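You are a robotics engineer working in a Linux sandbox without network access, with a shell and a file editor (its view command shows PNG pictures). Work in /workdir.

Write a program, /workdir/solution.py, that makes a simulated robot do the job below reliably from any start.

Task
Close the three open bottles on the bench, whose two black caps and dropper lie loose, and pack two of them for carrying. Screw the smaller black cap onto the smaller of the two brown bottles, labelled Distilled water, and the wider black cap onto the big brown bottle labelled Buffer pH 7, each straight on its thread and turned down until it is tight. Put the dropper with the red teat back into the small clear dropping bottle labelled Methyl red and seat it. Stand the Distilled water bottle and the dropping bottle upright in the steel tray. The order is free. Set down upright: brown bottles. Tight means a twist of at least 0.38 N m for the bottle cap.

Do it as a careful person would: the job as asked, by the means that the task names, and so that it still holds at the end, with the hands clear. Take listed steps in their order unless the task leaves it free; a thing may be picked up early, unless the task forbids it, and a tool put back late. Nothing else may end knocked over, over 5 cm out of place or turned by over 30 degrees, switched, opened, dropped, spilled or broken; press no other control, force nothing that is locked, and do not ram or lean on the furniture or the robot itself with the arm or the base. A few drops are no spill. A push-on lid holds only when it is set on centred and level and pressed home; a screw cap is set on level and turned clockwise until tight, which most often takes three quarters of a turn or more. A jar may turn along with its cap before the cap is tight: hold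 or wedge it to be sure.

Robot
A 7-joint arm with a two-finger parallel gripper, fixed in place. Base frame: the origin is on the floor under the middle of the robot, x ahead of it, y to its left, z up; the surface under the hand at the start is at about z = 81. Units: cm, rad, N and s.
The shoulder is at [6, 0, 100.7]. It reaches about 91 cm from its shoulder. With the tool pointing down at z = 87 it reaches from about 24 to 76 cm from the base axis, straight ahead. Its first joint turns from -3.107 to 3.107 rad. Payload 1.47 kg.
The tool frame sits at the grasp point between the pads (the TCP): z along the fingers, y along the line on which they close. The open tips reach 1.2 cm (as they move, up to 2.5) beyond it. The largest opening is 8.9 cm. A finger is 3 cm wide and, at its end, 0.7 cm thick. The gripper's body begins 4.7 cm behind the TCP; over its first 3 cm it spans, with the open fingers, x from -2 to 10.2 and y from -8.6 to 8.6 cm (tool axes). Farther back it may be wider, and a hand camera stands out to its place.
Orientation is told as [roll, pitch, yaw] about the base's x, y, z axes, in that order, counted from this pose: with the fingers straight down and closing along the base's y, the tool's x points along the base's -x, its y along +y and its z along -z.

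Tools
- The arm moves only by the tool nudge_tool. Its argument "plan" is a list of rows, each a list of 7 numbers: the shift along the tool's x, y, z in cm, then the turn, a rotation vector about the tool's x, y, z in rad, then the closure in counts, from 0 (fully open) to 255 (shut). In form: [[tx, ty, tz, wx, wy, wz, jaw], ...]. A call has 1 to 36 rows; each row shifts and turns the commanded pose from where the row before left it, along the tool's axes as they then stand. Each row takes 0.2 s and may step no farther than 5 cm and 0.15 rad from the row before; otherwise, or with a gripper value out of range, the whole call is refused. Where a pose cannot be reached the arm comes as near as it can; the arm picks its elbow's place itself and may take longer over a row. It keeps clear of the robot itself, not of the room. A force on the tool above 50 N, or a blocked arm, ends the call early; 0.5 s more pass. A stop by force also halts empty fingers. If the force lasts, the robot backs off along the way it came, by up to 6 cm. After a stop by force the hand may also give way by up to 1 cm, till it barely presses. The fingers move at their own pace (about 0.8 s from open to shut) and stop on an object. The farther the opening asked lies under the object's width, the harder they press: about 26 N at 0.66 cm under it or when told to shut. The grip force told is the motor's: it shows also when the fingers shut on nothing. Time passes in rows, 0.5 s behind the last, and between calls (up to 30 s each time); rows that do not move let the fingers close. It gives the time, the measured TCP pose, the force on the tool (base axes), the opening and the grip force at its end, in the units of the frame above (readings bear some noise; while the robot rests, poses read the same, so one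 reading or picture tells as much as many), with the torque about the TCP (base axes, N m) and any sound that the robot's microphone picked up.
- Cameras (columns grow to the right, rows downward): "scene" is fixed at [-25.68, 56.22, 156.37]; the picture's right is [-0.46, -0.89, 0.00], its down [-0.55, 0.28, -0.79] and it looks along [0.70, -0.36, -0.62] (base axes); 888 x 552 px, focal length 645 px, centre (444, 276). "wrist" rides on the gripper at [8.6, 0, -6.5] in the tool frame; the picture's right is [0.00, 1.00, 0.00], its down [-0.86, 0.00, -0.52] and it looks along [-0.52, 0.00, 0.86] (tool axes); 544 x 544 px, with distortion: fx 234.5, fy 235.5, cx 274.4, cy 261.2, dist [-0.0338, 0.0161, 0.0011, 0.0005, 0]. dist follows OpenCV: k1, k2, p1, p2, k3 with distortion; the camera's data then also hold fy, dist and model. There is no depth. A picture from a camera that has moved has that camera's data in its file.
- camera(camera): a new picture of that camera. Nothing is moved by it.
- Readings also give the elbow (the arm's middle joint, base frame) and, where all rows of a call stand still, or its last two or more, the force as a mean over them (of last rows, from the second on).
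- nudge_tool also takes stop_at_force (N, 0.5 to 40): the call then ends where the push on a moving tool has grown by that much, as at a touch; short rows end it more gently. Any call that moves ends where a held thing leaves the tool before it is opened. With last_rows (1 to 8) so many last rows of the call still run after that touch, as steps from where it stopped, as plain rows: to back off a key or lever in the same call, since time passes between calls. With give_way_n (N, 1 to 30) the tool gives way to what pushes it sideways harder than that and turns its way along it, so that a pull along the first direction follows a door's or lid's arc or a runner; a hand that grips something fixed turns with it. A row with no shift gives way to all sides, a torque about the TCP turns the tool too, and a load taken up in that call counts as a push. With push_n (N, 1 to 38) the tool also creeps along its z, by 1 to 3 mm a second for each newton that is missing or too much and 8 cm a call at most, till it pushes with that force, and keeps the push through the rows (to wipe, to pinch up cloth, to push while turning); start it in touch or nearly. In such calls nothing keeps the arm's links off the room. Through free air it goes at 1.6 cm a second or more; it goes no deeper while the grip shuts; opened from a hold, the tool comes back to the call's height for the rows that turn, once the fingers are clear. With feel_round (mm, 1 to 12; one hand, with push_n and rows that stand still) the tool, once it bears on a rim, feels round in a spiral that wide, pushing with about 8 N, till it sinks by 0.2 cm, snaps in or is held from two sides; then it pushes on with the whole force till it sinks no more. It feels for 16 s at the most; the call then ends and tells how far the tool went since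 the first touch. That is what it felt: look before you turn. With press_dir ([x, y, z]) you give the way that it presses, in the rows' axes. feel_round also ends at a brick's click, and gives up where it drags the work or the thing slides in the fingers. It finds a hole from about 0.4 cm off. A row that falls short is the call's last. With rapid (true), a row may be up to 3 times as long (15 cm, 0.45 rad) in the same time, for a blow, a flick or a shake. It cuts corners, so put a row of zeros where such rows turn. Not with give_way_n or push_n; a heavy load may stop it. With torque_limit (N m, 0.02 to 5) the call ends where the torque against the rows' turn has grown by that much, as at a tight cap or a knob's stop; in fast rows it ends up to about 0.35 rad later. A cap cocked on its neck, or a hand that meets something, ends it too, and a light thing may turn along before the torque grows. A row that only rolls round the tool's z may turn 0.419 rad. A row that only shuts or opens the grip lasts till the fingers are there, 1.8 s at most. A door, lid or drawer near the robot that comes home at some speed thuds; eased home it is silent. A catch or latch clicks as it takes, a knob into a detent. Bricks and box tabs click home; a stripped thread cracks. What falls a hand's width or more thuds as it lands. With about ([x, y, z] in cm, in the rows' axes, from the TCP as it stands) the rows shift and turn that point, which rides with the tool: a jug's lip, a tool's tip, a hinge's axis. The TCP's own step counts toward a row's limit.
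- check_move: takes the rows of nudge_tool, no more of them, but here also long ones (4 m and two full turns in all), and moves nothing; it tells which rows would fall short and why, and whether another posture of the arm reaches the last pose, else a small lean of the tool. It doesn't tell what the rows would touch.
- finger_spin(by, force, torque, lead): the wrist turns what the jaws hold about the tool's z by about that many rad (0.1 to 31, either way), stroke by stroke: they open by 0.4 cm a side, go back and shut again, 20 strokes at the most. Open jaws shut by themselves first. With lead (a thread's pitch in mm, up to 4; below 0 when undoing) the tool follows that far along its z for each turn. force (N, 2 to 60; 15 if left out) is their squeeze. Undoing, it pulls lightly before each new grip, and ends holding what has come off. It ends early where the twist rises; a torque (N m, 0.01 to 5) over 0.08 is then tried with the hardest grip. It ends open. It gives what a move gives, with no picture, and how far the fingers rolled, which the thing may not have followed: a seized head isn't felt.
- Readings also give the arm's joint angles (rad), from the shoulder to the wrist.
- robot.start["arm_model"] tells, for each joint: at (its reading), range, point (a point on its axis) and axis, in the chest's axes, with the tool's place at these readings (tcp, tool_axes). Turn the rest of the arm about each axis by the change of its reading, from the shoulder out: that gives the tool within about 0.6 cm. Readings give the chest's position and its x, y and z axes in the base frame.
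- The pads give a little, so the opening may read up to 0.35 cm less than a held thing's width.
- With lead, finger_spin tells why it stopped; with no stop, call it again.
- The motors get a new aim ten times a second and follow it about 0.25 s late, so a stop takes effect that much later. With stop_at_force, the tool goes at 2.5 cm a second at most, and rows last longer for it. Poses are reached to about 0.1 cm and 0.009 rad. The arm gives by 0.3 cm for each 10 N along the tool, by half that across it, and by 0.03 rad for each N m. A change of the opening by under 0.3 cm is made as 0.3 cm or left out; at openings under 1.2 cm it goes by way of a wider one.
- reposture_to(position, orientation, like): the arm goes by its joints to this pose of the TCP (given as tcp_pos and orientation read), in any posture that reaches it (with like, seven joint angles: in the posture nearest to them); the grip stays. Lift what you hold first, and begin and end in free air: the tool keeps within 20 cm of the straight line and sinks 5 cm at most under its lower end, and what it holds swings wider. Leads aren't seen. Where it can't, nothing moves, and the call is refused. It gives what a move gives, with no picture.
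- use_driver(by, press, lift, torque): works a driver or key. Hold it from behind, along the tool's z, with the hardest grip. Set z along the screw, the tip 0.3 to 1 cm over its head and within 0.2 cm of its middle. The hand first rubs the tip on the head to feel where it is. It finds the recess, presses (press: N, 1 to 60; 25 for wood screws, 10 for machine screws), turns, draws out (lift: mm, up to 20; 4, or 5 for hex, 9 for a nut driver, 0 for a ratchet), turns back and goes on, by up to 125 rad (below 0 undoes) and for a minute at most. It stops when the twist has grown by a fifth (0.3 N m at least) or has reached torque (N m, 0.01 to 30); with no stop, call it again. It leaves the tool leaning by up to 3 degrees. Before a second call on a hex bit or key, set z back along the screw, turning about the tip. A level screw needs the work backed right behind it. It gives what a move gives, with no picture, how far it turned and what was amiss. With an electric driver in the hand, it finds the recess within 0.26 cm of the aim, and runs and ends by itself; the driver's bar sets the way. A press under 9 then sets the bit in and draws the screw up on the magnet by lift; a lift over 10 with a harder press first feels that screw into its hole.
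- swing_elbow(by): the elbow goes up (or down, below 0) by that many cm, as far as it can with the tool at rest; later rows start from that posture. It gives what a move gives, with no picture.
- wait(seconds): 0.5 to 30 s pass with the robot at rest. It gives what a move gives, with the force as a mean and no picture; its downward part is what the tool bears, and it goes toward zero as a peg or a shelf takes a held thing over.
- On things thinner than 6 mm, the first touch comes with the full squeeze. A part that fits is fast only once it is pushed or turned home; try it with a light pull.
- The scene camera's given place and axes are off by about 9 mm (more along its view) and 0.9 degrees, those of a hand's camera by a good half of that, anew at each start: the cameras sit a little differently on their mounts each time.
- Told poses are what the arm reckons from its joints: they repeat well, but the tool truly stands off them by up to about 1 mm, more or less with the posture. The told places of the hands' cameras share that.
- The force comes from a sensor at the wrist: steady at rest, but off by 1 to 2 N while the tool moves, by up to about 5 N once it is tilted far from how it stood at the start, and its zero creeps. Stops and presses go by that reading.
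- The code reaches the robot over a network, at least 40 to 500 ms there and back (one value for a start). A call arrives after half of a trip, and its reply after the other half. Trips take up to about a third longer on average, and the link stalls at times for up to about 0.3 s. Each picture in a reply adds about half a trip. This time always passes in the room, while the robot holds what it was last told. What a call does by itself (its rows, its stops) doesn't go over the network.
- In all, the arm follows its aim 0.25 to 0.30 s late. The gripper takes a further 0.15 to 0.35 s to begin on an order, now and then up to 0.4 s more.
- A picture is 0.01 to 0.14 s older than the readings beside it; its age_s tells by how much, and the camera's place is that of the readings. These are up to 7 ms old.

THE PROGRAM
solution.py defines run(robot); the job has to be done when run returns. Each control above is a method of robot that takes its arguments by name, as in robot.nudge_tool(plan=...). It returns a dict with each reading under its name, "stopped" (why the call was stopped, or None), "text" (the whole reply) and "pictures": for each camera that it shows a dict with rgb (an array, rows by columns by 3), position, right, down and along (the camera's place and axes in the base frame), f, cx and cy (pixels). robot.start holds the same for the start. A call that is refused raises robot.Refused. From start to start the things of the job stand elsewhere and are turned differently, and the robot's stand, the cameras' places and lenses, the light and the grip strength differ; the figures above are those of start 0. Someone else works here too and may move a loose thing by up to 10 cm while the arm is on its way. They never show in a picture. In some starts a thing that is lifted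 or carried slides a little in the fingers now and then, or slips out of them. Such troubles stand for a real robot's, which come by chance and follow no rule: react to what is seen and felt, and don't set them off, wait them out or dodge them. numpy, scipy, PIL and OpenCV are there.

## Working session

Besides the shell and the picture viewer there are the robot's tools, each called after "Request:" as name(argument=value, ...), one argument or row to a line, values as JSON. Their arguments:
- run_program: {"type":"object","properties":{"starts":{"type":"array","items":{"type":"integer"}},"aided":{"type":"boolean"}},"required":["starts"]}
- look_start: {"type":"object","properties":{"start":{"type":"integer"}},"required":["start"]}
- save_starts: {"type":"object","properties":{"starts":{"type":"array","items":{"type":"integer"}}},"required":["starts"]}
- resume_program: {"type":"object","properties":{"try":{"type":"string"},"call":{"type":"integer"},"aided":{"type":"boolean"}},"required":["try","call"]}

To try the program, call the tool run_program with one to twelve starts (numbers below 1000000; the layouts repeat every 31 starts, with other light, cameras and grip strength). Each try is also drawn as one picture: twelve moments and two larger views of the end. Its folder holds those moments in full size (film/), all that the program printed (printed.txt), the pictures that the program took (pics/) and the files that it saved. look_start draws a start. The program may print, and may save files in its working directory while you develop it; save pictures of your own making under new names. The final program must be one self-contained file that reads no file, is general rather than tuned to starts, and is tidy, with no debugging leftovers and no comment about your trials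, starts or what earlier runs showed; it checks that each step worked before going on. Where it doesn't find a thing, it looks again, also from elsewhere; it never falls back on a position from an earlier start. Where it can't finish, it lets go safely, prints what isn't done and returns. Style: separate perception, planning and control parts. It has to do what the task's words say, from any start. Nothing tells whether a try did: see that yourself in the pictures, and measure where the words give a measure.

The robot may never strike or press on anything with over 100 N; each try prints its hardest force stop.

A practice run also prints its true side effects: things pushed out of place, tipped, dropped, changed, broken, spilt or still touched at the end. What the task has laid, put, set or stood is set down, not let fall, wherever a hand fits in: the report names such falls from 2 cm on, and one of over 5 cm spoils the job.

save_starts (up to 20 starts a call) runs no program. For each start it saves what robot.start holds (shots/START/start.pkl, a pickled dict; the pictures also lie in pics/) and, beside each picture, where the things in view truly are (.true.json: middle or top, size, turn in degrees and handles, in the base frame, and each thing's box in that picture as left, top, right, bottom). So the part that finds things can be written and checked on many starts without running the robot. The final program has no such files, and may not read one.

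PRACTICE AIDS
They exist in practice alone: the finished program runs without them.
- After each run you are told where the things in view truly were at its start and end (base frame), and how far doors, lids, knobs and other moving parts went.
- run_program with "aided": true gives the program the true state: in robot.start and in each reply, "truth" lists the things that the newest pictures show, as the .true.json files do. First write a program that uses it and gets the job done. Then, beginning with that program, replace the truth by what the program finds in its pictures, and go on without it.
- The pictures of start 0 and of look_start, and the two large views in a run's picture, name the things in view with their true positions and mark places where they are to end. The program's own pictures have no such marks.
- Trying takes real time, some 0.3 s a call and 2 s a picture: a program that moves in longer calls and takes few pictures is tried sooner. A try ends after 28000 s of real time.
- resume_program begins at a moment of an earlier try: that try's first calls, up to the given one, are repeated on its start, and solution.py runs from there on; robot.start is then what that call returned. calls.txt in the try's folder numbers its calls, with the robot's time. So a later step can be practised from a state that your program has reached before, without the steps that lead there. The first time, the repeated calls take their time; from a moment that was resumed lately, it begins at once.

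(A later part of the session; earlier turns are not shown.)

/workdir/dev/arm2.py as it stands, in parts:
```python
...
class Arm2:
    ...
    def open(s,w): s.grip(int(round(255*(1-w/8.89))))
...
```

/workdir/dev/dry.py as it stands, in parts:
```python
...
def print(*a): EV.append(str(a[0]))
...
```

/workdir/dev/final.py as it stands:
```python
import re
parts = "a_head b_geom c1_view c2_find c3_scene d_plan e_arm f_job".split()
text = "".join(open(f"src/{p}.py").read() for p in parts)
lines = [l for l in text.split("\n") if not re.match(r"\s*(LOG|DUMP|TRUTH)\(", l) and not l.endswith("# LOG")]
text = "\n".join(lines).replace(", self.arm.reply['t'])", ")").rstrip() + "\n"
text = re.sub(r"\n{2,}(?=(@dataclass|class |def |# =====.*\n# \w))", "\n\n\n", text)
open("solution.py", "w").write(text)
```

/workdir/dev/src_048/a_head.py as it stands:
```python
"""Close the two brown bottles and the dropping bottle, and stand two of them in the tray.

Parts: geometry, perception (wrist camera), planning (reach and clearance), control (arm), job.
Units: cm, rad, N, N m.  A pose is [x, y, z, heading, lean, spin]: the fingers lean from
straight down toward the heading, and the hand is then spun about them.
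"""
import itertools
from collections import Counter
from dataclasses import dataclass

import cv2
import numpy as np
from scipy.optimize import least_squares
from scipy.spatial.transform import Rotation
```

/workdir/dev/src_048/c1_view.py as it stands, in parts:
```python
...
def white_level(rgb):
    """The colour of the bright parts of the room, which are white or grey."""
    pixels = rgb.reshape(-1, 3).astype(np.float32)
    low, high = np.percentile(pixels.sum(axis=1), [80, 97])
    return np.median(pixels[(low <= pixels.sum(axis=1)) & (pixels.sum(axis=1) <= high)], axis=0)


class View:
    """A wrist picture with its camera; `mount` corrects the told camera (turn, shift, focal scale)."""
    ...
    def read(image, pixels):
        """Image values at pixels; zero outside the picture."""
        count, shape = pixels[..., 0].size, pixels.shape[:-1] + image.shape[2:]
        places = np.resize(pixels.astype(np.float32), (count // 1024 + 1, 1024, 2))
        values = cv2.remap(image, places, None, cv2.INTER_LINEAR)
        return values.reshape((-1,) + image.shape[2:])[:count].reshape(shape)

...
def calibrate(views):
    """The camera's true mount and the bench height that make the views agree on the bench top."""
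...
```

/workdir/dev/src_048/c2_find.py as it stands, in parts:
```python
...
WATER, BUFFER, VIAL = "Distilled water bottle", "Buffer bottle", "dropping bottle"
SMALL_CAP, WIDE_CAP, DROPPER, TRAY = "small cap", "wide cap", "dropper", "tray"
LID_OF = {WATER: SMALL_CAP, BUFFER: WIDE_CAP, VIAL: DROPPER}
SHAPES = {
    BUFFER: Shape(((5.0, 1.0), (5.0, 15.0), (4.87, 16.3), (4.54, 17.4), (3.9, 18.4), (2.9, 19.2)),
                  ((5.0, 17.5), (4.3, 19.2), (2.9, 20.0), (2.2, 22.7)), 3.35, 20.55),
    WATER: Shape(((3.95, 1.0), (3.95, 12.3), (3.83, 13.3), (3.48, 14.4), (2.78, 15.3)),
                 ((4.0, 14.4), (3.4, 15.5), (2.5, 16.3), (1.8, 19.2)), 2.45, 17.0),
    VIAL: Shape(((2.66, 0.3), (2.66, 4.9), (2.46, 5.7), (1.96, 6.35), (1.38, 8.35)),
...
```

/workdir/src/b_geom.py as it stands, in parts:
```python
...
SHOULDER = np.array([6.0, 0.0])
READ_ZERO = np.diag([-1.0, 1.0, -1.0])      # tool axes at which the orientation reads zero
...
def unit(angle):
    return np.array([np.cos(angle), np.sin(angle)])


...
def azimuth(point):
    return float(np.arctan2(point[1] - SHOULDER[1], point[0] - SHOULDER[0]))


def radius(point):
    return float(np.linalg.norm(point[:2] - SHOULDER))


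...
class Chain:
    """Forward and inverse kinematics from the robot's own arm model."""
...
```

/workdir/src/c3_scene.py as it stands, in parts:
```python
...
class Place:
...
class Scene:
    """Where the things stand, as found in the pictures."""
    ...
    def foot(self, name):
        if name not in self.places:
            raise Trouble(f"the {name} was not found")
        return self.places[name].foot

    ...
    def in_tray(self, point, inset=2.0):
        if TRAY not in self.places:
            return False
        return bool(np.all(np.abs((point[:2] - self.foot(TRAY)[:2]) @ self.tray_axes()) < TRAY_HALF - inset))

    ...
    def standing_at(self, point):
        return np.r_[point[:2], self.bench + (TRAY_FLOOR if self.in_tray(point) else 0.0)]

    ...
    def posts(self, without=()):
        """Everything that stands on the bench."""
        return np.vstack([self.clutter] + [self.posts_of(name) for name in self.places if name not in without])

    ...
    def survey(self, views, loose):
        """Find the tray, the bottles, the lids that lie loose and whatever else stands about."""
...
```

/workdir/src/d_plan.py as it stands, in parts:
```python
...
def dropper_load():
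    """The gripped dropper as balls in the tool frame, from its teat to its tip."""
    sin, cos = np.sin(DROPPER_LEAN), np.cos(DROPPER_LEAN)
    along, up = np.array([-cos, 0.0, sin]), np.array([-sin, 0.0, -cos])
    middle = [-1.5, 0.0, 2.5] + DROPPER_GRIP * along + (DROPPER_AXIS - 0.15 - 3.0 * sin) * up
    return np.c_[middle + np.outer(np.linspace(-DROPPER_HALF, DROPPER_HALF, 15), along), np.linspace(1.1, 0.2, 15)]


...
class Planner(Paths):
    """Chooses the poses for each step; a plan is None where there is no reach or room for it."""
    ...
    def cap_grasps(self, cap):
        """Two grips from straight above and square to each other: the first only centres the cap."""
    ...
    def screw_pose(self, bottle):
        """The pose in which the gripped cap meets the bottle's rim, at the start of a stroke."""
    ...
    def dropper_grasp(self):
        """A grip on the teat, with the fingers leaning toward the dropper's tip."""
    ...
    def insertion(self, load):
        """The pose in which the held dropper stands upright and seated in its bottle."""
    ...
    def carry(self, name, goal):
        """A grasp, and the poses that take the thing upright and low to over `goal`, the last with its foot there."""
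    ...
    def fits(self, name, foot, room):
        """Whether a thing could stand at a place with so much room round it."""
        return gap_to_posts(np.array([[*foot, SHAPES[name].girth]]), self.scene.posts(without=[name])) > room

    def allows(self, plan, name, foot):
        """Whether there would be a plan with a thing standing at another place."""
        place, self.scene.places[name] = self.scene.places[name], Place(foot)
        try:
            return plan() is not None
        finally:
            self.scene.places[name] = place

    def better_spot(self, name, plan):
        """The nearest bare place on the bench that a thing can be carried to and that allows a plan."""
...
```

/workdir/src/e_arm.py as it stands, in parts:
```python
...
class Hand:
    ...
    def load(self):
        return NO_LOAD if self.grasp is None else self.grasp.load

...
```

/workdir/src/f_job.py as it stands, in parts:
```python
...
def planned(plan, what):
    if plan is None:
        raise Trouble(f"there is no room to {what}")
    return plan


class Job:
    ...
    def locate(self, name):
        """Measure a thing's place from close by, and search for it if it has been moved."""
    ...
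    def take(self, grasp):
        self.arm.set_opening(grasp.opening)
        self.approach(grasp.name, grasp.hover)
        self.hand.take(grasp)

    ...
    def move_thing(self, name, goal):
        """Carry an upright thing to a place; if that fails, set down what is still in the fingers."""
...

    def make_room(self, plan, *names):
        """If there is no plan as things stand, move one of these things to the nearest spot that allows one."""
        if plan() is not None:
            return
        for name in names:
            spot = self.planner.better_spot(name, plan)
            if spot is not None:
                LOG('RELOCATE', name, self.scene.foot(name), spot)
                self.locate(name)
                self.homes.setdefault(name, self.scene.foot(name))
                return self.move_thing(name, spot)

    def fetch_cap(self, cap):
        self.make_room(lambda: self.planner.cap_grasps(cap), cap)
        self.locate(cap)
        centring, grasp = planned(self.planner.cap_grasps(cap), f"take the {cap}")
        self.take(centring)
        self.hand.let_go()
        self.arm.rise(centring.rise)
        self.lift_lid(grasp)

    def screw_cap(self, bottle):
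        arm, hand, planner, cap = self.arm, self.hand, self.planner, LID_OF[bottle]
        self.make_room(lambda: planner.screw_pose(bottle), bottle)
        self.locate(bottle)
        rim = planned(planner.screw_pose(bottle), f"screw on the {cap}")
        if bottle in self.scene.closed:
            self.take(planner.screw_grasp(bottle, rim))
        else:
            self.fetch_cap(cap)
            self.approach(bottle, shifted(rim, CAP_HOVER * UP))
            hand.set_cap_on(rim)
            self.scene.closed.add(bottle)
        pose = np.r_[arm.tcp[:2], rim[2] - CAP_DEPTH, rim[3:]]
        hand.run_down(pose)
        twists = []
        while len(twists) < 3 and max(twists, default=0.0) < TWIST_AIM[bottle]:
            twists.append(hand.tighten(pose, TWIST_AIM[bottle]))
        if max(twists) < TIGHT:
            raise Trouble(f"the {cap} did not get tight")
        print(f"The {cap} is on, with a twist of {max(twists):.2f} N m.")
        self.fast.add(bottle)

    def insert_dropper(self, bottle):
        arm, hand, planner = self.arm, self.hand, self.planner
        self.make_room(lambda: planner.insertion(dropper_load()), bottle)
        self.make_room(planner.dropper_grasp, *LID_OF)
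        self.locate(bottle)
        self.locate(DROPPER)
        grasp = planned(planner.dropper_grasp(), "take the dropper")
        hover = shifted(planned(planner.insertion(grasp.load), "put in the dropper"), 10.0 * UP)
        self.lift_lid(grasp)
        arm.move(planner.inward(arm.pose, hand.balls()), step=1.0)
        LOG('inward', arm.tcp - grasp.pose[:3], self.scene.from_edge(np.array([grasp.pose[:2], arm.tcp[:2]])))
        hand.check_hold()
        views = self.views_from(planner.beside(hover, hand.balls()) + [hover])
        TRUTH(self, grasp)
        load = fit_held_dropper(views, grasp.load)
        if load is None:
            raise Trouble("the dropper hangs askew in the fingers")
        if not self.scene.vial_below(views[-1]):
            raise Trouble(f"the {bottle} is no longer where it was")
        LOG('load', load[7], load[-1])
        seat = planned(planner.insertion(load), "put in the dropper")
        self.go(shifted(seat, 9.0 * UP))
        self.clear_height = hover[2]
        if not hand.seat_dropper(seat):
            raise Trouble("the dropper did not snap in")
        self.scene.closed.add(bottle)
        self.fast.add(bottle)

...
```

View /workdir/runs/054_start404/film.png

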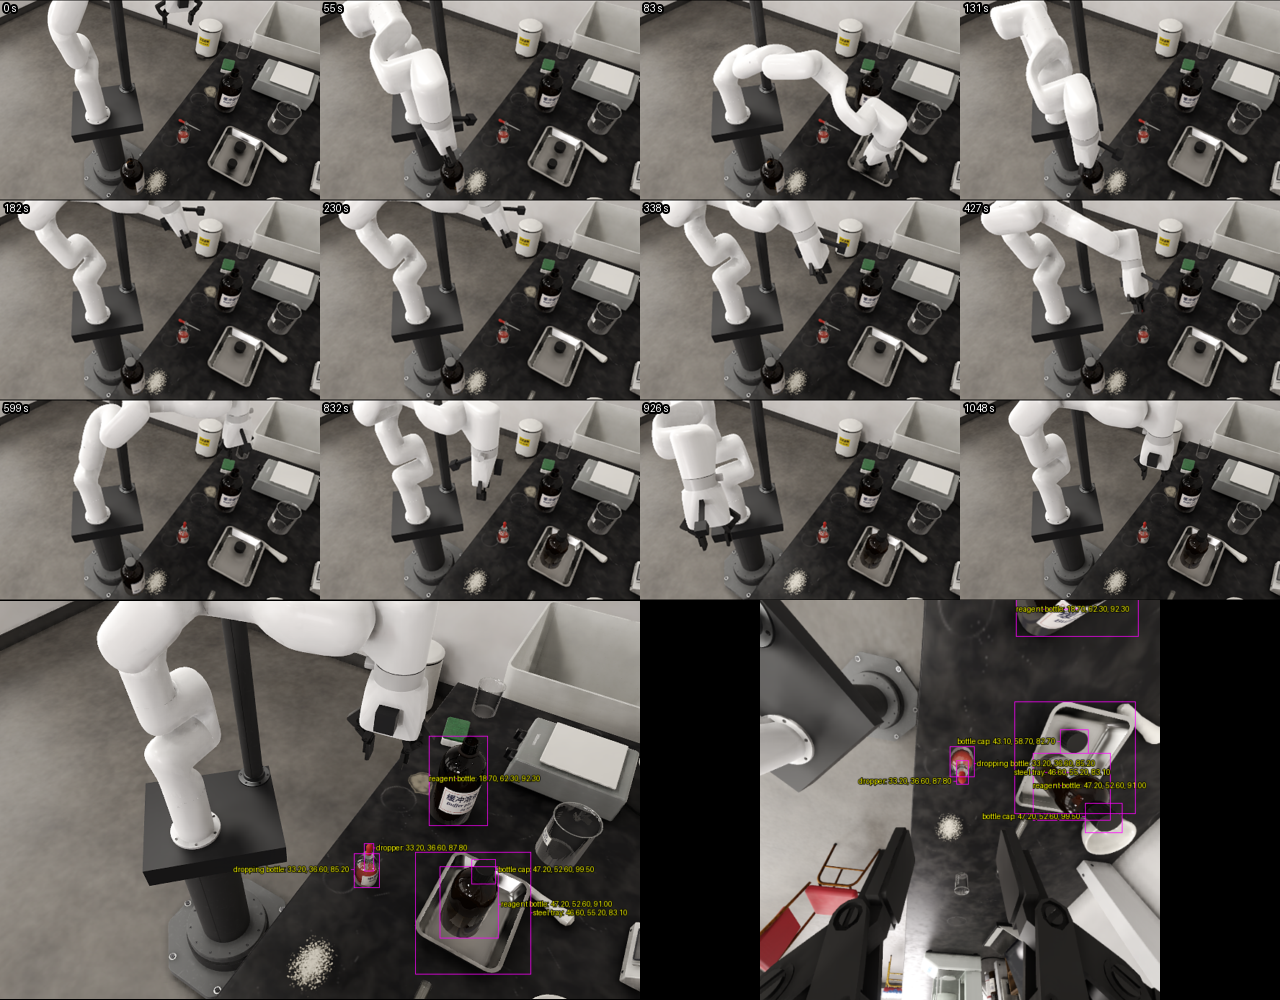

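```bash
cd /workdir; ls runs/054_start404 runs/054_start404/pics | head -30; ls runs/054_start404/pics | wc -l; cat dev/dry.py; cat dev/t_plan.py | head -40
```

```text
runs/054_start404:
calls.txt
film
film.png
pics
printed.txt
solution.py

runs/054_start404/pics:
000_scene.json
000_scene.png
000_wrist.json
000_wrist.png
004_wrist.json
004_wrist.png
007_wrist.json
007_wrist.png
010_wrist.json
010_wrist.png
012_wrist.json
012_wrist.png
015_wrist.json
015_wrist.png
017_wrist.json
017_wrist.png
021_wrist.json
021_wrist.png
024_wrist.json
024_wrist.png
026_wrist.json
346
"""Kinematic dry run of the job on perturbed layouts (no physics, no pictures)."""
import pickle,json,time,sys,copy,traceback,builtins
exec(''.join(open('/workdir/src/'+f).read() for f in('a_head.py','b_geom.py','c1_view.py','c2_find.py','c3_scene.py','d_plan.py','e_arm.py','f_job.py')))
np.set_printoptions(precision=1,suppress=True,linewidth=170)
S=pickle.load(open('/workdir/dev/scenes.pkl','rb'))
EV=[]
def LOG(*a):
    if a[0] in('RELOCATE','UNWIND'): EV.append(a[0]+(' '+a[1][:4] if a[0]=='RELOCATE' else ''))
def DUMP(job,n):
    EV.append(' < '.join(f.name for f in traceback.extract_tb(sys.exc_info()[2])[::-1][:4]))
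def TRUTH(*a): pass
def print(*a): EV.append(str(a[0]))
def fit_held_dropper(views,load): return load
def truth_of(s):
    T={}
    for c in ('scene','wrist'):
        for t in json.load(open(f'/workdir/shots/{s}/pics/000_{c}.true.json'))['things']:
            T[t['name']+str(t['size'][0])]=np.array(t.get('centre',t.get('top')))[:2]
    return T
def make_scene(s,rng,mode):
    T=truth_of(s); tr=T['steel tray17.0']; sc=Scene()
    d=S[s] if s in S else S[list(S)[s%len(S)]]
    off=tr-d['places'][TRAY][0][:2]; M=np.float32([[1,0,round(off[0])],[0,1,round(off[1])]])
    sc.top,sc.bare=(cv2.warpAffine(d[k].astype(np.uint8),M,d[k].shape[::-1])>0 for k in('top','bare'))
    sc.clutter=d['clutter']+np.r_[off,0,0]
    sc.places={k:Place(v[0]+np.r_[off,0],v[1]) for k,v in d['places'].items()}
    if mode=='mix':
        for k,n in ((WATER,'reagent bottle8.0'),(BUFFER,'reagent bottle10.0'),(VIAL,'dropping bottle5.1')): del sc.places[k]
    pl=Planner(None,sc)
    for k,n in ((WATER,'reagent bottle8.0'),(BUFFER,'reagent bottle10.0'),(VIAL,'dropping bottle5.1')):
        if mode=='mix':
            while True:
                U=truth_of(rng.integers(31)); p=sc.standing_at(U[n]-U['steel tray17.0']+tr+rng.normal(0,2,2))
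                if pl.fits(k,p,1.0) and sc.from_edge(p[None,:2])[0]>SHAPES[k].girth and radius(p)<76: break
            sc.places[k]=Place(p)
        else: sc.places[k]=Place(sc.standing_at(T[n]))
    moved=''
    if mode=='move':
        k=[WATER,BUFFER,VIAL,DROPPER,SMALL_CAP,WIDE_CAP][rng.integers(6)]
        for _ in range(200):
            p=sc.standing_at(sc.foot(k)[:2]+rng.uniform(3,10)*unit(rng.uniform(0,6.3)))
            if k==DROPPER:
                h=sc.places[k].heading+rng.uniform(-.6,.6); balls=np.array([[*(p[:2]+t*unit(h)),p[2],1.1] for t in(-4.5,0,4.5)])
                ok=gap_to_posts(balls,sc.posts(without=[k]))>1 and sc.from_edge(balls[:,:2]).min()>1
            else: h=0; ok=pl.fits(k,p,1.0) and sc.from_edge(p[None,:2])[0]>SHAPES[k].girth
            if ok: sc.places[k]=Place(p,h); moved=f'{k} -> {p[:2]} r{radius(p):.0f}'; break
    return sc,moved
class DryArm(Arm):
    def __init__(self,chain):
        self.chain=chain; self.q=chain.home.copy(); self.pose=None; self.w=8.89; self.reply={'t':0}
    tcp=property(lambda s:s.chain.tcp if s.pose is None else s.pose[:3]); joints=property(lambda s:s.q); opening=property(lambda s:s.w)
    def follow(self,poses,**o):
        for p in poses:
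            q=self.chain.solve(p,self.q)
            if q is None or not self.chain.can_bend(q,0): EV.append('reach'); return 'out of reach'
            self.q,self.pose=q,p.copy()
    def reposture(self,pose,j): self.pose,self.q=pose.copy(),j
    def raise_elbow(self):
        q=self.chain.solve(self.pose); self.q=self.q if q is None else q
    def set_opening(self,w): self.w=w; return w
class DryHand(Hand):
    def take(self,g): self.arm.move(g.pose); self.grasp=g; self.arm.w=g.width
    def let_go(self,play=None): self.arm.w=self.grasp.opening; self.grasp=None
    def put_back(self):
        g=self.grasp; self.arm.move(g.pose); self.let_go(); self.arm.rise(g.rise); self.job.scene.places[g.name]=self.job.first[g.name]
    def lead(self,poses): self.arm.follow(poses)
    def set_down(self,pose): self.let_go()
    def carry(self,poses):
        if self.arm.follow(polyline([self.arm.pose]+poses,2.0)): raise Trouble('carry out of reach')
        r=self.grasp.rise; self.let_go(); self.arm.rise(r)
    def set_cap_on(self,rim): self.arm.move(shifted(rim,-CAP_DEPTH*UP))
    def run_down(self,pose): self.arm.move(spun(pose,STROKE))
    def tighten(self,pose,aim): self.arm.move(spun(pose,0.0)); return .6
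    def seat_dropper(self,seat): return not self.arm.move(seat)
class DryJob(Job):
    def __init__(self,s,sc):
        self.scene=sc; self.chain=Chain(pickle.load(open(f'/workdir/shots/{s}/start.pkl','rb'))); self.arm=DryArm(self.chain)
        self.planner,self.hand=Planner(self.chain,sc),DryHand(self.arm); self.hand.job=self; self.first=dict(sc.places)
        self.calibrated=True; self.failures=Counter(); self.fast=set(); self.homes={}; self.clear_height=0.0
        sc.survey=lambda v,l:None; sc.measure=lambda n,v:sc.places[n] if v else None; sc.vial_below=lambda v:True
    def view(self): return 1
if __name__=='__main__':
    mode=sys.argv[1]
    for n in range(int(sys.argv[2]),int(sys.argv[3])):
        EV.clear(); t=time.time(); s=n%31; sc,moved=make_scene(s,np.random.default_rng(n),mode)
        where=' '.join(f'{k[:3]}{sc.foot(k)[:2]}r{radius(sc.foot(k)):.0f}' for k in LID_OF)
        try: DryJob(s,sc).run()
        except Exception: EV.append('CRASH '+traceback.format_exc()[-400:])
        ev=[e for e in EV if 'is on, with' not in e]
        if ev!=['All done.']: builtins.print(n,moved or where,dict(Counter(ev)),'%.0fs'%(time.time()-t),flush=True)
import pickle,json,time,sys
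exec(''.join(open('src/'+f).read() for f in('a_head.py','b_geom.py','c1_view.py','c2_find.py','c3_scene.py','d_plan.py')))
np.set_printoptions(precision=2,suppress=True,linewidth=170)
S=pickle.load(open('dev/scenes.pkl','rb'))
def scene_of(s):
    sc=Scene()
    if s in S:
        d=S[s]; sc.places={k:Place(*v) for k,v in d['places'].items()}; sc.top,sc.bare,sc.clutter=d['top'],d['bare'],d['clutter']; return sc
    T={}
    for c in ('scene','wrist'):
        for t in json.load(open(f'shots/{s}/pics/000_{c}.true.json'))['things']:
            T[t['name']+str(t['size'][0])]=np.array(t.get('centre',t.get('top')))[:2]
    tr=T['steel tray17.0']; sc.places[TRAY]=Place(np.r_[tr,81.],np.pi*.75); u=unit(np.pi*.75)
    for k,p in ((WATER,T['reagent bottle8.0']),(BUFFER,T['reagent bottle10.0']),(VIAL,T['dropping bottle5.1']),(SMALL_CAP,tr-4.5*u),(WIDE_CAP,tr+4.5*u)): sc.places[k]=Place(sc.standing_at(p))
    dr=[v for k,v in T.items() if k.startswith('dropper')]
    sc.places[DROPPER]=Place(np.r_[dr[0] if dr else tr-25*unit(np.pi/4)+4*u,81.],np.pi/4)
    v=(sc.cells-tr)@unit(np.pi/4); sc.top=sc.bare=(v>-34)&(v<20)
    return sc
if __name__=='__main__':
  for s in (map(int,sys.argv[1:]) if sys.argv[1:] else range(31)):
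    st=pickle.load(open(f'shots/{s}/start.pkl','rb')); ch=Chain(st); sc=scene_of(s); pl=Planner(ch,sc); out=[]; t=time.time()
    for b in (WATER,BUFFER):
        g=pl.cap_grasps(LID_OF[b]); out.append('cap %s'%('NONE' if g is None else '%.1f/%.1f'%(g[1].pose[5],min(pl.room_to_take(LID_OF[b],x) for x in g))))
        out.append('screw %s r%.0f'%('NONE' if pl.screw_pose(b) is None else 'ok',radius(sc.foot(b))))
    for b in (WATER,BUFFER): sc.closed.add(b); del sc.places[LID_OF[b]]
    def drop():
        g=pl.dropper_grasp()
        if g is None: return 'drop NONE'
        i=pl.insertion(g.load)
        return 'drop %.1f ins %s'%(pl.room_to_take(DROPPER,g),'NONE' if i is None else '%.1f'%(i[3]-azimuth(sc.foot(VIAL))))
    def pack(n):
        goal=pl.tray_spot(n); c=pl.carry(n,goal)
        out.append('%s %s'%(n[:3],'NONE' if c is None else 'l%.1f h%.1f rm%.1f'%(c[0].pose[4],max(p[2] for p in c[1])-c[0].pose[2],pl.room([c[0].pose]+c[1],hand_balls(c[0].opening),sc.posts(without=[n])))))
        sc.places[n]=Place(goal)
    out.append(drop()); pack(WATER); out.append(drop()); sc.closed.add(VIAL); del sc.places[DROPPER]; pack(VIAL)
    print(s,' | '.join(out),'%.1fs'%(time.time()-t))
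```

```bash
cd /workdir; cat dev/rv.py | head -30; cat dev/t_scene.py | head -30; cat runs/054_start404/pics/004_wrist.json | head -c 600; echo; grep -n camera runs/054_start404/calls.txt | head -40 | awk '{printf "%s(%s) ", $1,$2}'
```

```text
"""views rebuilt from a run's saved pictures"""
import sys,json,re,pickle; sys.path.insert(0,'/workdir/dev')
from pics import *
exec(''.join(open('/workdir/src/'+f).read() for f in('a_head.py','b_geom.py','c1_view.py','c2_find.py','c3_scene.py','d_plan.py')))
np.set_printoptions(precision=2,suppress=True,linewidth=200)
def LOG(*a): pass
def mount_of(run):
    l=[l for l in open(f'/workdir/runs/{run}/log.txt') if l.startswith('calib')][0]
    return np.array(l[l.index('[')+1:l.index(']')].split(),float)/100, float(l.split()[-1])
def view_at(run,t,width=8.89,load=np.zeros((0,4))):
    f=at(run,t); d=json.load(open(f[:-4]+'.json')); d['rgb']=cv2.imread(f)[...,::-1]
    a=np.arctan2(0.516,0.857); C=np.array([[0,1,0],[-np.cos(a),0,-np.sin(a)],[-np.sin(a),0,np.cos(a)]])
    R=np.array([d['right'],d['down'],d['along']]).T@C
    tcp=np.array(d['position'])-R@[8.6,0,-6.5]
    rep=dict(pictures=dict(wrist=d),tcp_pos=tcp,orientation=Rotation.from_matrix(R@READ_ZERO).as_euler('xyz'),width=width)
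    return View(rep,mount_of(run)[0],white_level(cv2.imread(f'/workdir/runs/{run}/pics/000_wrist.png')[...,::-1]),load)
exec(open('dev/ds.py').read())
exec(''.join(open('src/'+f).read() for f in('a_head.py','b_geom.py','c1_view.py','c2_find.py','c3_scene.py')))
import time
LOG=lambda *a:None
np.set_printoptions(precision=2,suppress=True,linewidth=170)
cal=pickle.load(open('dev/cal.pkl','rb')); K={'buffer':BUFFER,'water':WATER,'vial':VIAL,'cap_s':SMALL_CAP,'cap_b':WIDE_CAP,'tray':TRAY,'dropper':DROPPER}; out=[]
for f,(m,b) in cal.items():
    data,T=load(f); W=white_level(cv2.imread(f[:-8]+'pics/000_wrist.png')[...,::-1]); sv=[View(d,m,W,np.zeros((0,4))) for d in data if d['tag']=='survey']
    for n in (7,):
        sc=Scene(); sc.bench=b; t=time.time(); sc.survey(sv[:n],{SMALL_CAP,WIDE_CAP,DROPPER})
        print(f[9:16],n,' '.join('%s %s'%(k,'%.2f'%np.linalg.norm(sc.foot(v)[:2]-T[k]['c'][:2]) if v in sc.places else 'MISSING') for k,v in K.items()),len(sc.clutter),'%.1fs'%(time.time()-t))
        im=np.zeros(sc.bare.shape+(3,),np.uint8); im[sc.bare]=70
        for x,y,r,top in sc.posts(): cv2.circle(im,(int(round(x+20)),int(round(y+30))),int(r),(255-int((top-81)*11),min(255,int((top-81)*18)),0 if r==.8 else 255),-1)
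        if len(out)<12: out.append(im[::-1].copy())
montage(out,'view/a.png',4,3.0)
{"position": [9.24, 46.73, 125.59], "right": [0.9981, -0.0621, -0.0035], "down": [-0.0615, -0.9937, 0.0937], "along": [-0.0094, -0.0932, -0.9956], "f": 234.5, "cx": 274.4, "cy": 261.2, "fy": 235.5, "dist": [-0.0338, 0.0161, 0.0011, 0.0005, 0], "model": "radial", "age_s": 0.02}
3:3(5.7) 6:6(9.3) 8:8(12.1) 10:10(14.8) 12:12(19.7) 14:14(23.2) 17:17(32.4) 19:19(48.0) 21:21(51.5) 23:23(55.4) 27:27(65.5) 29:29(69.0) 32:32(73.8) 35:35(80.3) 43:43(93.0) 49:49(106.3) 96:96(181.2) 99:99(184.9) 101:101(187.6) 103:103(190.3) 105:105(195.2) 107:107(198.7) 110:110(207.9) 112:112(218.2) 114:114(221.7) 116:116(225.6) 118:118(230.0) 121:121(233.9) 123:123(236.6) 126:126(240.3) 129:129(246.3) 131:131(249.8) 134:134(259.0) 136:136(269.2) 138:138(272.8) 140:140(276.4) 142:142(280.9) 144:144(283.6) 146:146(286.3) 148:148(289.0) 
```

```bash
cd /workdir; cat > dev/replay.py <<'E'
"""surveys rebuilt from a run's saved pictures, with no log"""
import sys,json,re,pickle,glob; sys.path.insert(0,'/workdir/dev')
exec(''.join(open('/workdir/src/'+f).read() for f in('a_head.py','b_geom.py','c1_view.py','c2_find.py','c3_scene.py','d_plan.py')))
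np.set_printoptions(precision=2,suppress=True,linewidth=200)
def LOG(*a): pass
def cam_files(run): return sorted(glob.glob(f'/workdir/runs/{run}/pics/*_wrist.png'))[1:]
def view_of(run,f,mount,width=8.89):
    d=json.load(open(f[:-4]+'.json')); d['rgb']=cv2.imread(f)[...,::-1]
    a=np.arctan2(0.516,0.857); C=np.array([[0,1,0],[-np.cos(a),0,-np.sin(a)],[-np.sin(a),0,np.cos(a)]])
    R=np.array([d['right'],d['down'],d['along']]).T@C
    tcp=np.array(d['position'])-R@[8.6,0,-6.5]
    rep=dict(pictures=dict(wrist=d),tcp_pos=tcp,orientation=Rotation.from_matrix(R@READ_ZERO).as_euler('xyz'),width=width)
    return View(rep,mount,white_level(cv2.imread(f'/workdir/runs/{run}/pics/000_wrist.png')[...,::-1]),np.zeros((0,4)))
def scene_of(run,first,loose,closed=(),width=8.89):
    F=cam_files(run); sc=Scene(); sc.closed=set(closed)
    sc.mount,sc.bench=calibrate([view_of(run,f,np.zeros(7)) for f in F[:7]])
    sc.survey([view_of(run,f,sc.mount,width) for f in F[first:first+7]],loose); return sc
def draw(sc,fn,marks=()):
    k=8; im=np.zeros(sc.bare.shape+(3,),np.uint8); im[sc.top]=40; im[sc.bare]=90; im=cv2.resize(im,None,fx=k,fy=k,interpolation=0)
    P=lambda p:(int((p[0]+20.5)*k),int((p[1]+30.5)*k))
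    for x,y,r,top in sc.posts(): cv2.circle(im,P((x,y)),int(r*k),(255-int((top-81)*11),min(255,int((top-81)*18)),0 if r==.8 else 255),-1)
    for m in marks: cv2.circle(im,P(m),3,(255,255,255),-1)
    cv2.circle(im,P(SHOULDER),6,(0,0,255),-1); cv2.imwrite(fn,im[::-1])
E
cat > dev/x3.py <<'E'
exec(open('/workdir/dev/replay.py').read())
sc=scene_of('054_start404',16,{WIDE_CAP,DROPPER},[WATER],5.4); print({k:p.foot for k,p in sc.places.items()})
ch=Chain(pickle.load(open('shots/1/start.pkl','rb'))); pl=Planner(ch,sc); print(pl.screw_pose(BUFFER), radius(sc.foot(BUFFER)))
name=BUFFER; plan=lambda:pl.screw_pose(BUFFER); foot=sc.foot(name)
clear = cv2.distanceTransform(sc.bare.astype(np.uint8), cv2.DIST_L2, 5) > SHAPES[name].girth + 2.0
spots = [sc.standing_at(s) for s in sc.cells[::2, ::2][clear[::2, ::2]] if not sc.in_tray(s, 0.0)]
spots.sort(key=lambda spot: np.linalg.norm(spot - foot)); f=[s for s in spots if pl.fits(name,s,2.5)]
g=[s for s in f if all(pl.allows(plan, name, s + np.r_[out * unit(azimuth(s)), 0.0]) for out in (2.0, 0.0))]
print(len(spots),len(f),len(g)); print([(s[:2].tolist(),pl.carry(name,s) is not None) for s in g[:12]])
draw(sc,'view/a.png',g); pickle.dump(sc.__dict__|{'places':{k:(p.foot,p.heading) for k,p in sc.places.items()}},open('dev/sc404.pkl','wb'))
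E
python dev/x3.py
```

```text
{'tray': array([46.72, 55.24, 81.02]), 'Buffer bottle': array([18.85, 62.2 , 81.02]), 'Distilled water bottle': array([49.5 , 12.95, 81.02]), 'dropping bottle': array([33.25, 36.62, 81.02]), 'wide cap': array([43.19, 58.76, 81.37]), 'dropper': array([27.35, 41.45, 81.02])}
[ 18.85  62.2  106.57   1.37   0.    -2.36] 63.513482820579135
495 221 23
[([22.0, 58.0], True), ([24.0, 58.0], True), ([22.0, 56.0], True), ([24.0, 56.0], True), ([22.0, 54.0], True), ([24.0, 54.0], True), ([20.0, 52.0], True), ([22.0, 52.0], True), ([24.0, 52.0], True), ([20.0, 50.0], True), ([26.0, 52.0], True), ([22.0, 50.0], True)]
```

View /workdir/view/a.png

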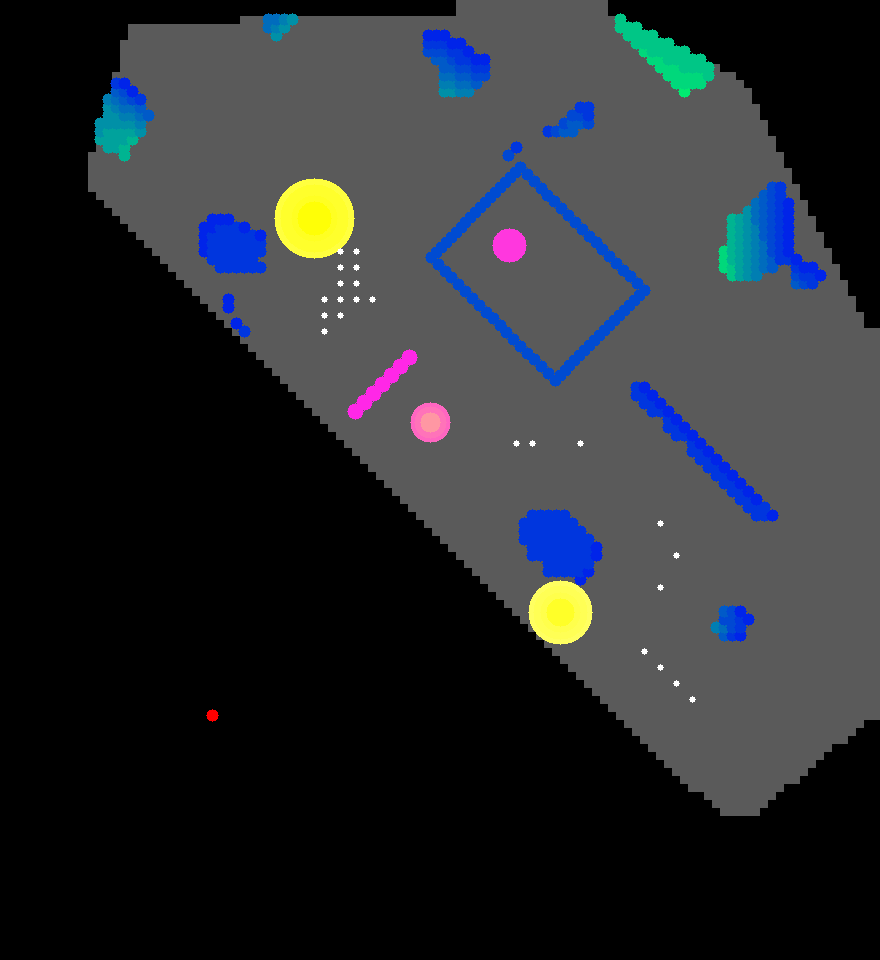

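```bash
cd /workdir; python - <<'E'
def sub(p,a,b):
    s=open(p).read(); assert a in s,(p,a); open(p,'w').write(s.replace(a,b))
p='src/f_job.py'
s=open(p).read()
a=s.index("    def make_room(self, plan, *names):"); b=s.index("        self.take(centring)")
s=s[:a]+'''    def with_room(self, plan, what, *names):
        """A plan; if there is none as things stand, one of these things goes to the nearest spot that allows one."""
        if plan() is None:
            spots = ((name, self.planner.better_spot(name, plan)) for name in names)
            name, spot = planned(next((pair for pair in spots if pair[1] is not None), None), what)
            LOG('RELOCATE', name, self.scene.foot(name), spot)
            self.locate(name)
            self.homes.setdefault(name, self.scene.foot(name))
            self.move_thing(name, spot)
            self.locate(name)
        return planned(plan(), what)

    def fetch_cap(self, cap):
        self.locate(cap)
        centring, grasp = self.with_room(lambda: self.planner.cap_grasps(cap), f"take the {cap}", cap)
'''+s[b:]
open(p,'w').write(s)
sub(p,'''        self.make_room(lambda: planner.screw_pose(bottle), bottle)
        self.locate(bottle)
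        rim = planned(planner.screw_pose(bottle), f"screw on the {cap}")
''','''        self.locate(bottle)
        rim = self.with_room(lambda: planner.screw_pose(bottle), f"screw on the {cap}", bottle)
''')
sub(p,'''        self.make_room(lambda: planner.insertion(dropper_load()), bottle)
        self.make_room(planner.dropper_grasp, *LID_OF)
        self.locate(bottle)
        self.locate(DROPPER)
        grasp = planned(planner.dropper_grasp(), "take the dropper")
''','''        self.locate(bottle)
        self.with_room(lambda: planner.insertion(dropper_load()), "put in the dropper", bottle)
        self.locate(DROPPER)
        grasp = self.with_room(planner.dropper_grasp, "take the dropper", *LID_OF)
''')
# dry run: surveys are a little off, close measurements are exact
sub('dev/dry.py',"sc.survey=lambda v,l:None; sc.measure=lambda n,v:sc.places[n] if v else None;","""rng=np.random.default_rng(s); bias={k:np.r_[rng.normal(0,.15,2),0] for k in sc.places}
        def survey(v,l):
            for k,p in sc.places.items():
                if not hasattr(p,'true'): q=Place(p.foot+bias[k],p.heading); q.true=p; sc.places[k]=q
        sc.survey=survey; sc.measure=lambda n,v:getattr(sc.places[n],'true',sc.places[n]) if v else None;""")
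E
grep -n make_room src/*.py; nproc; (for r in "0 8" "8 16" "16 24" "24 31"; do python dev/dry.py plain $r 2>&1 | cut -c1-260 & done; wait)
```

```text
2
24 Dis[49.5 22.9]r49 Buf[14.9 63.3]r64 dro[37.6 23.8]r40 {'RELOCATE Buff': 1, 'All done.': 1} 27s
23 Dis[46.5 33.3]r52 Buf[31.3 64.6]r69 dro[69.4 44. ]r77 {'RELOCATE Buff': 1, 'All done.': 1} 19s
11 Dis[37.1 17.2]r36 Buf[23.4 63.6]r66 dro[32.6 28.8]r39 {'RELOCATE Buff': 1, 'All done.': 1} 25s
14 Dis[24.5 25.1]r31 Buf[11.6 66.8]r67 dro[62.9 36.8]r68 {'RELOCATE Buff': 1, 'All done.': 1} 21s
1 Dis[49.1 12.9]r45 Buf[18.7 62.3]r64 dro[33.2 36.6]r46 {'RELOCATE Buff': 1, 'All done.': 1} 20s
2 Dis[37.3 40. ]r51 Buf[19.7 73.5]r75 dro[55.1 28.7]r57 {'RELOCATE Buff': 1, 'All done.': 1} 29s
4 Dis[41.2 20.4]r41 Buf[15.8 69.7]r70 dro[63.8 49.8]r76 {'RELOCATE Buff': 1, 'All done.': 1} 25s
```

```bash
cd /workdir; grep -h tighten runs/049_start*/log.txt | cut -c1-230; python dev/final.py; python dev/lint.py; cp solution.py dev/final_055.py
```

```text
tighten 24.8 26.02 [0.   0.22 0.27 0.28 0.3  0.28 0.31 0.36 0.38 0.4  0.3  0.4  0.38 0.45 0.4  0.46 0.43] 0.08 3.32
tighten 24.9 22.91 [0.   0.22 0.29 0.34 0.43 0.47 0.56 0.56 0.52] 0.14 4.24
tighten 28.0 26.56 [0.   0.21 0.22 0.27 0.27 0.27 0.4  0.41 0.35 0.31 0.38 0.45 0.45] 0.12 3.32
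tighten 27.8 25.58 [0.   0.45 0.47 0.57 0.58 0.62] 0.13 4.16
tighten 25.0 23.0 [0.   0.21 0.24 0.31 0.32 0.34 0.34 0.36 0.39 0.47 0.44 0.46] 0.1 3.32
tighten 24.9 22.91 [0.   0.38 0.34 0.22 0.29 0.39 0.46 0.53 0.6  0.63] 0.41 4.16
tighten 27.5 25.3 [0.   0.22 0.26 0.3  0.31 0.31 0.4  0.48 0.46 0.38 0.45] 0.12 3.35
tighten 26.9 24.75 [0.   0.35 0.27 0.25 0.18 0.36 0.42 0.49 0.54] 0.51 4.11
tighten 26.7 24.56 [0.   0.43 0.58 0.54 0.53] 0.32 4.29
```

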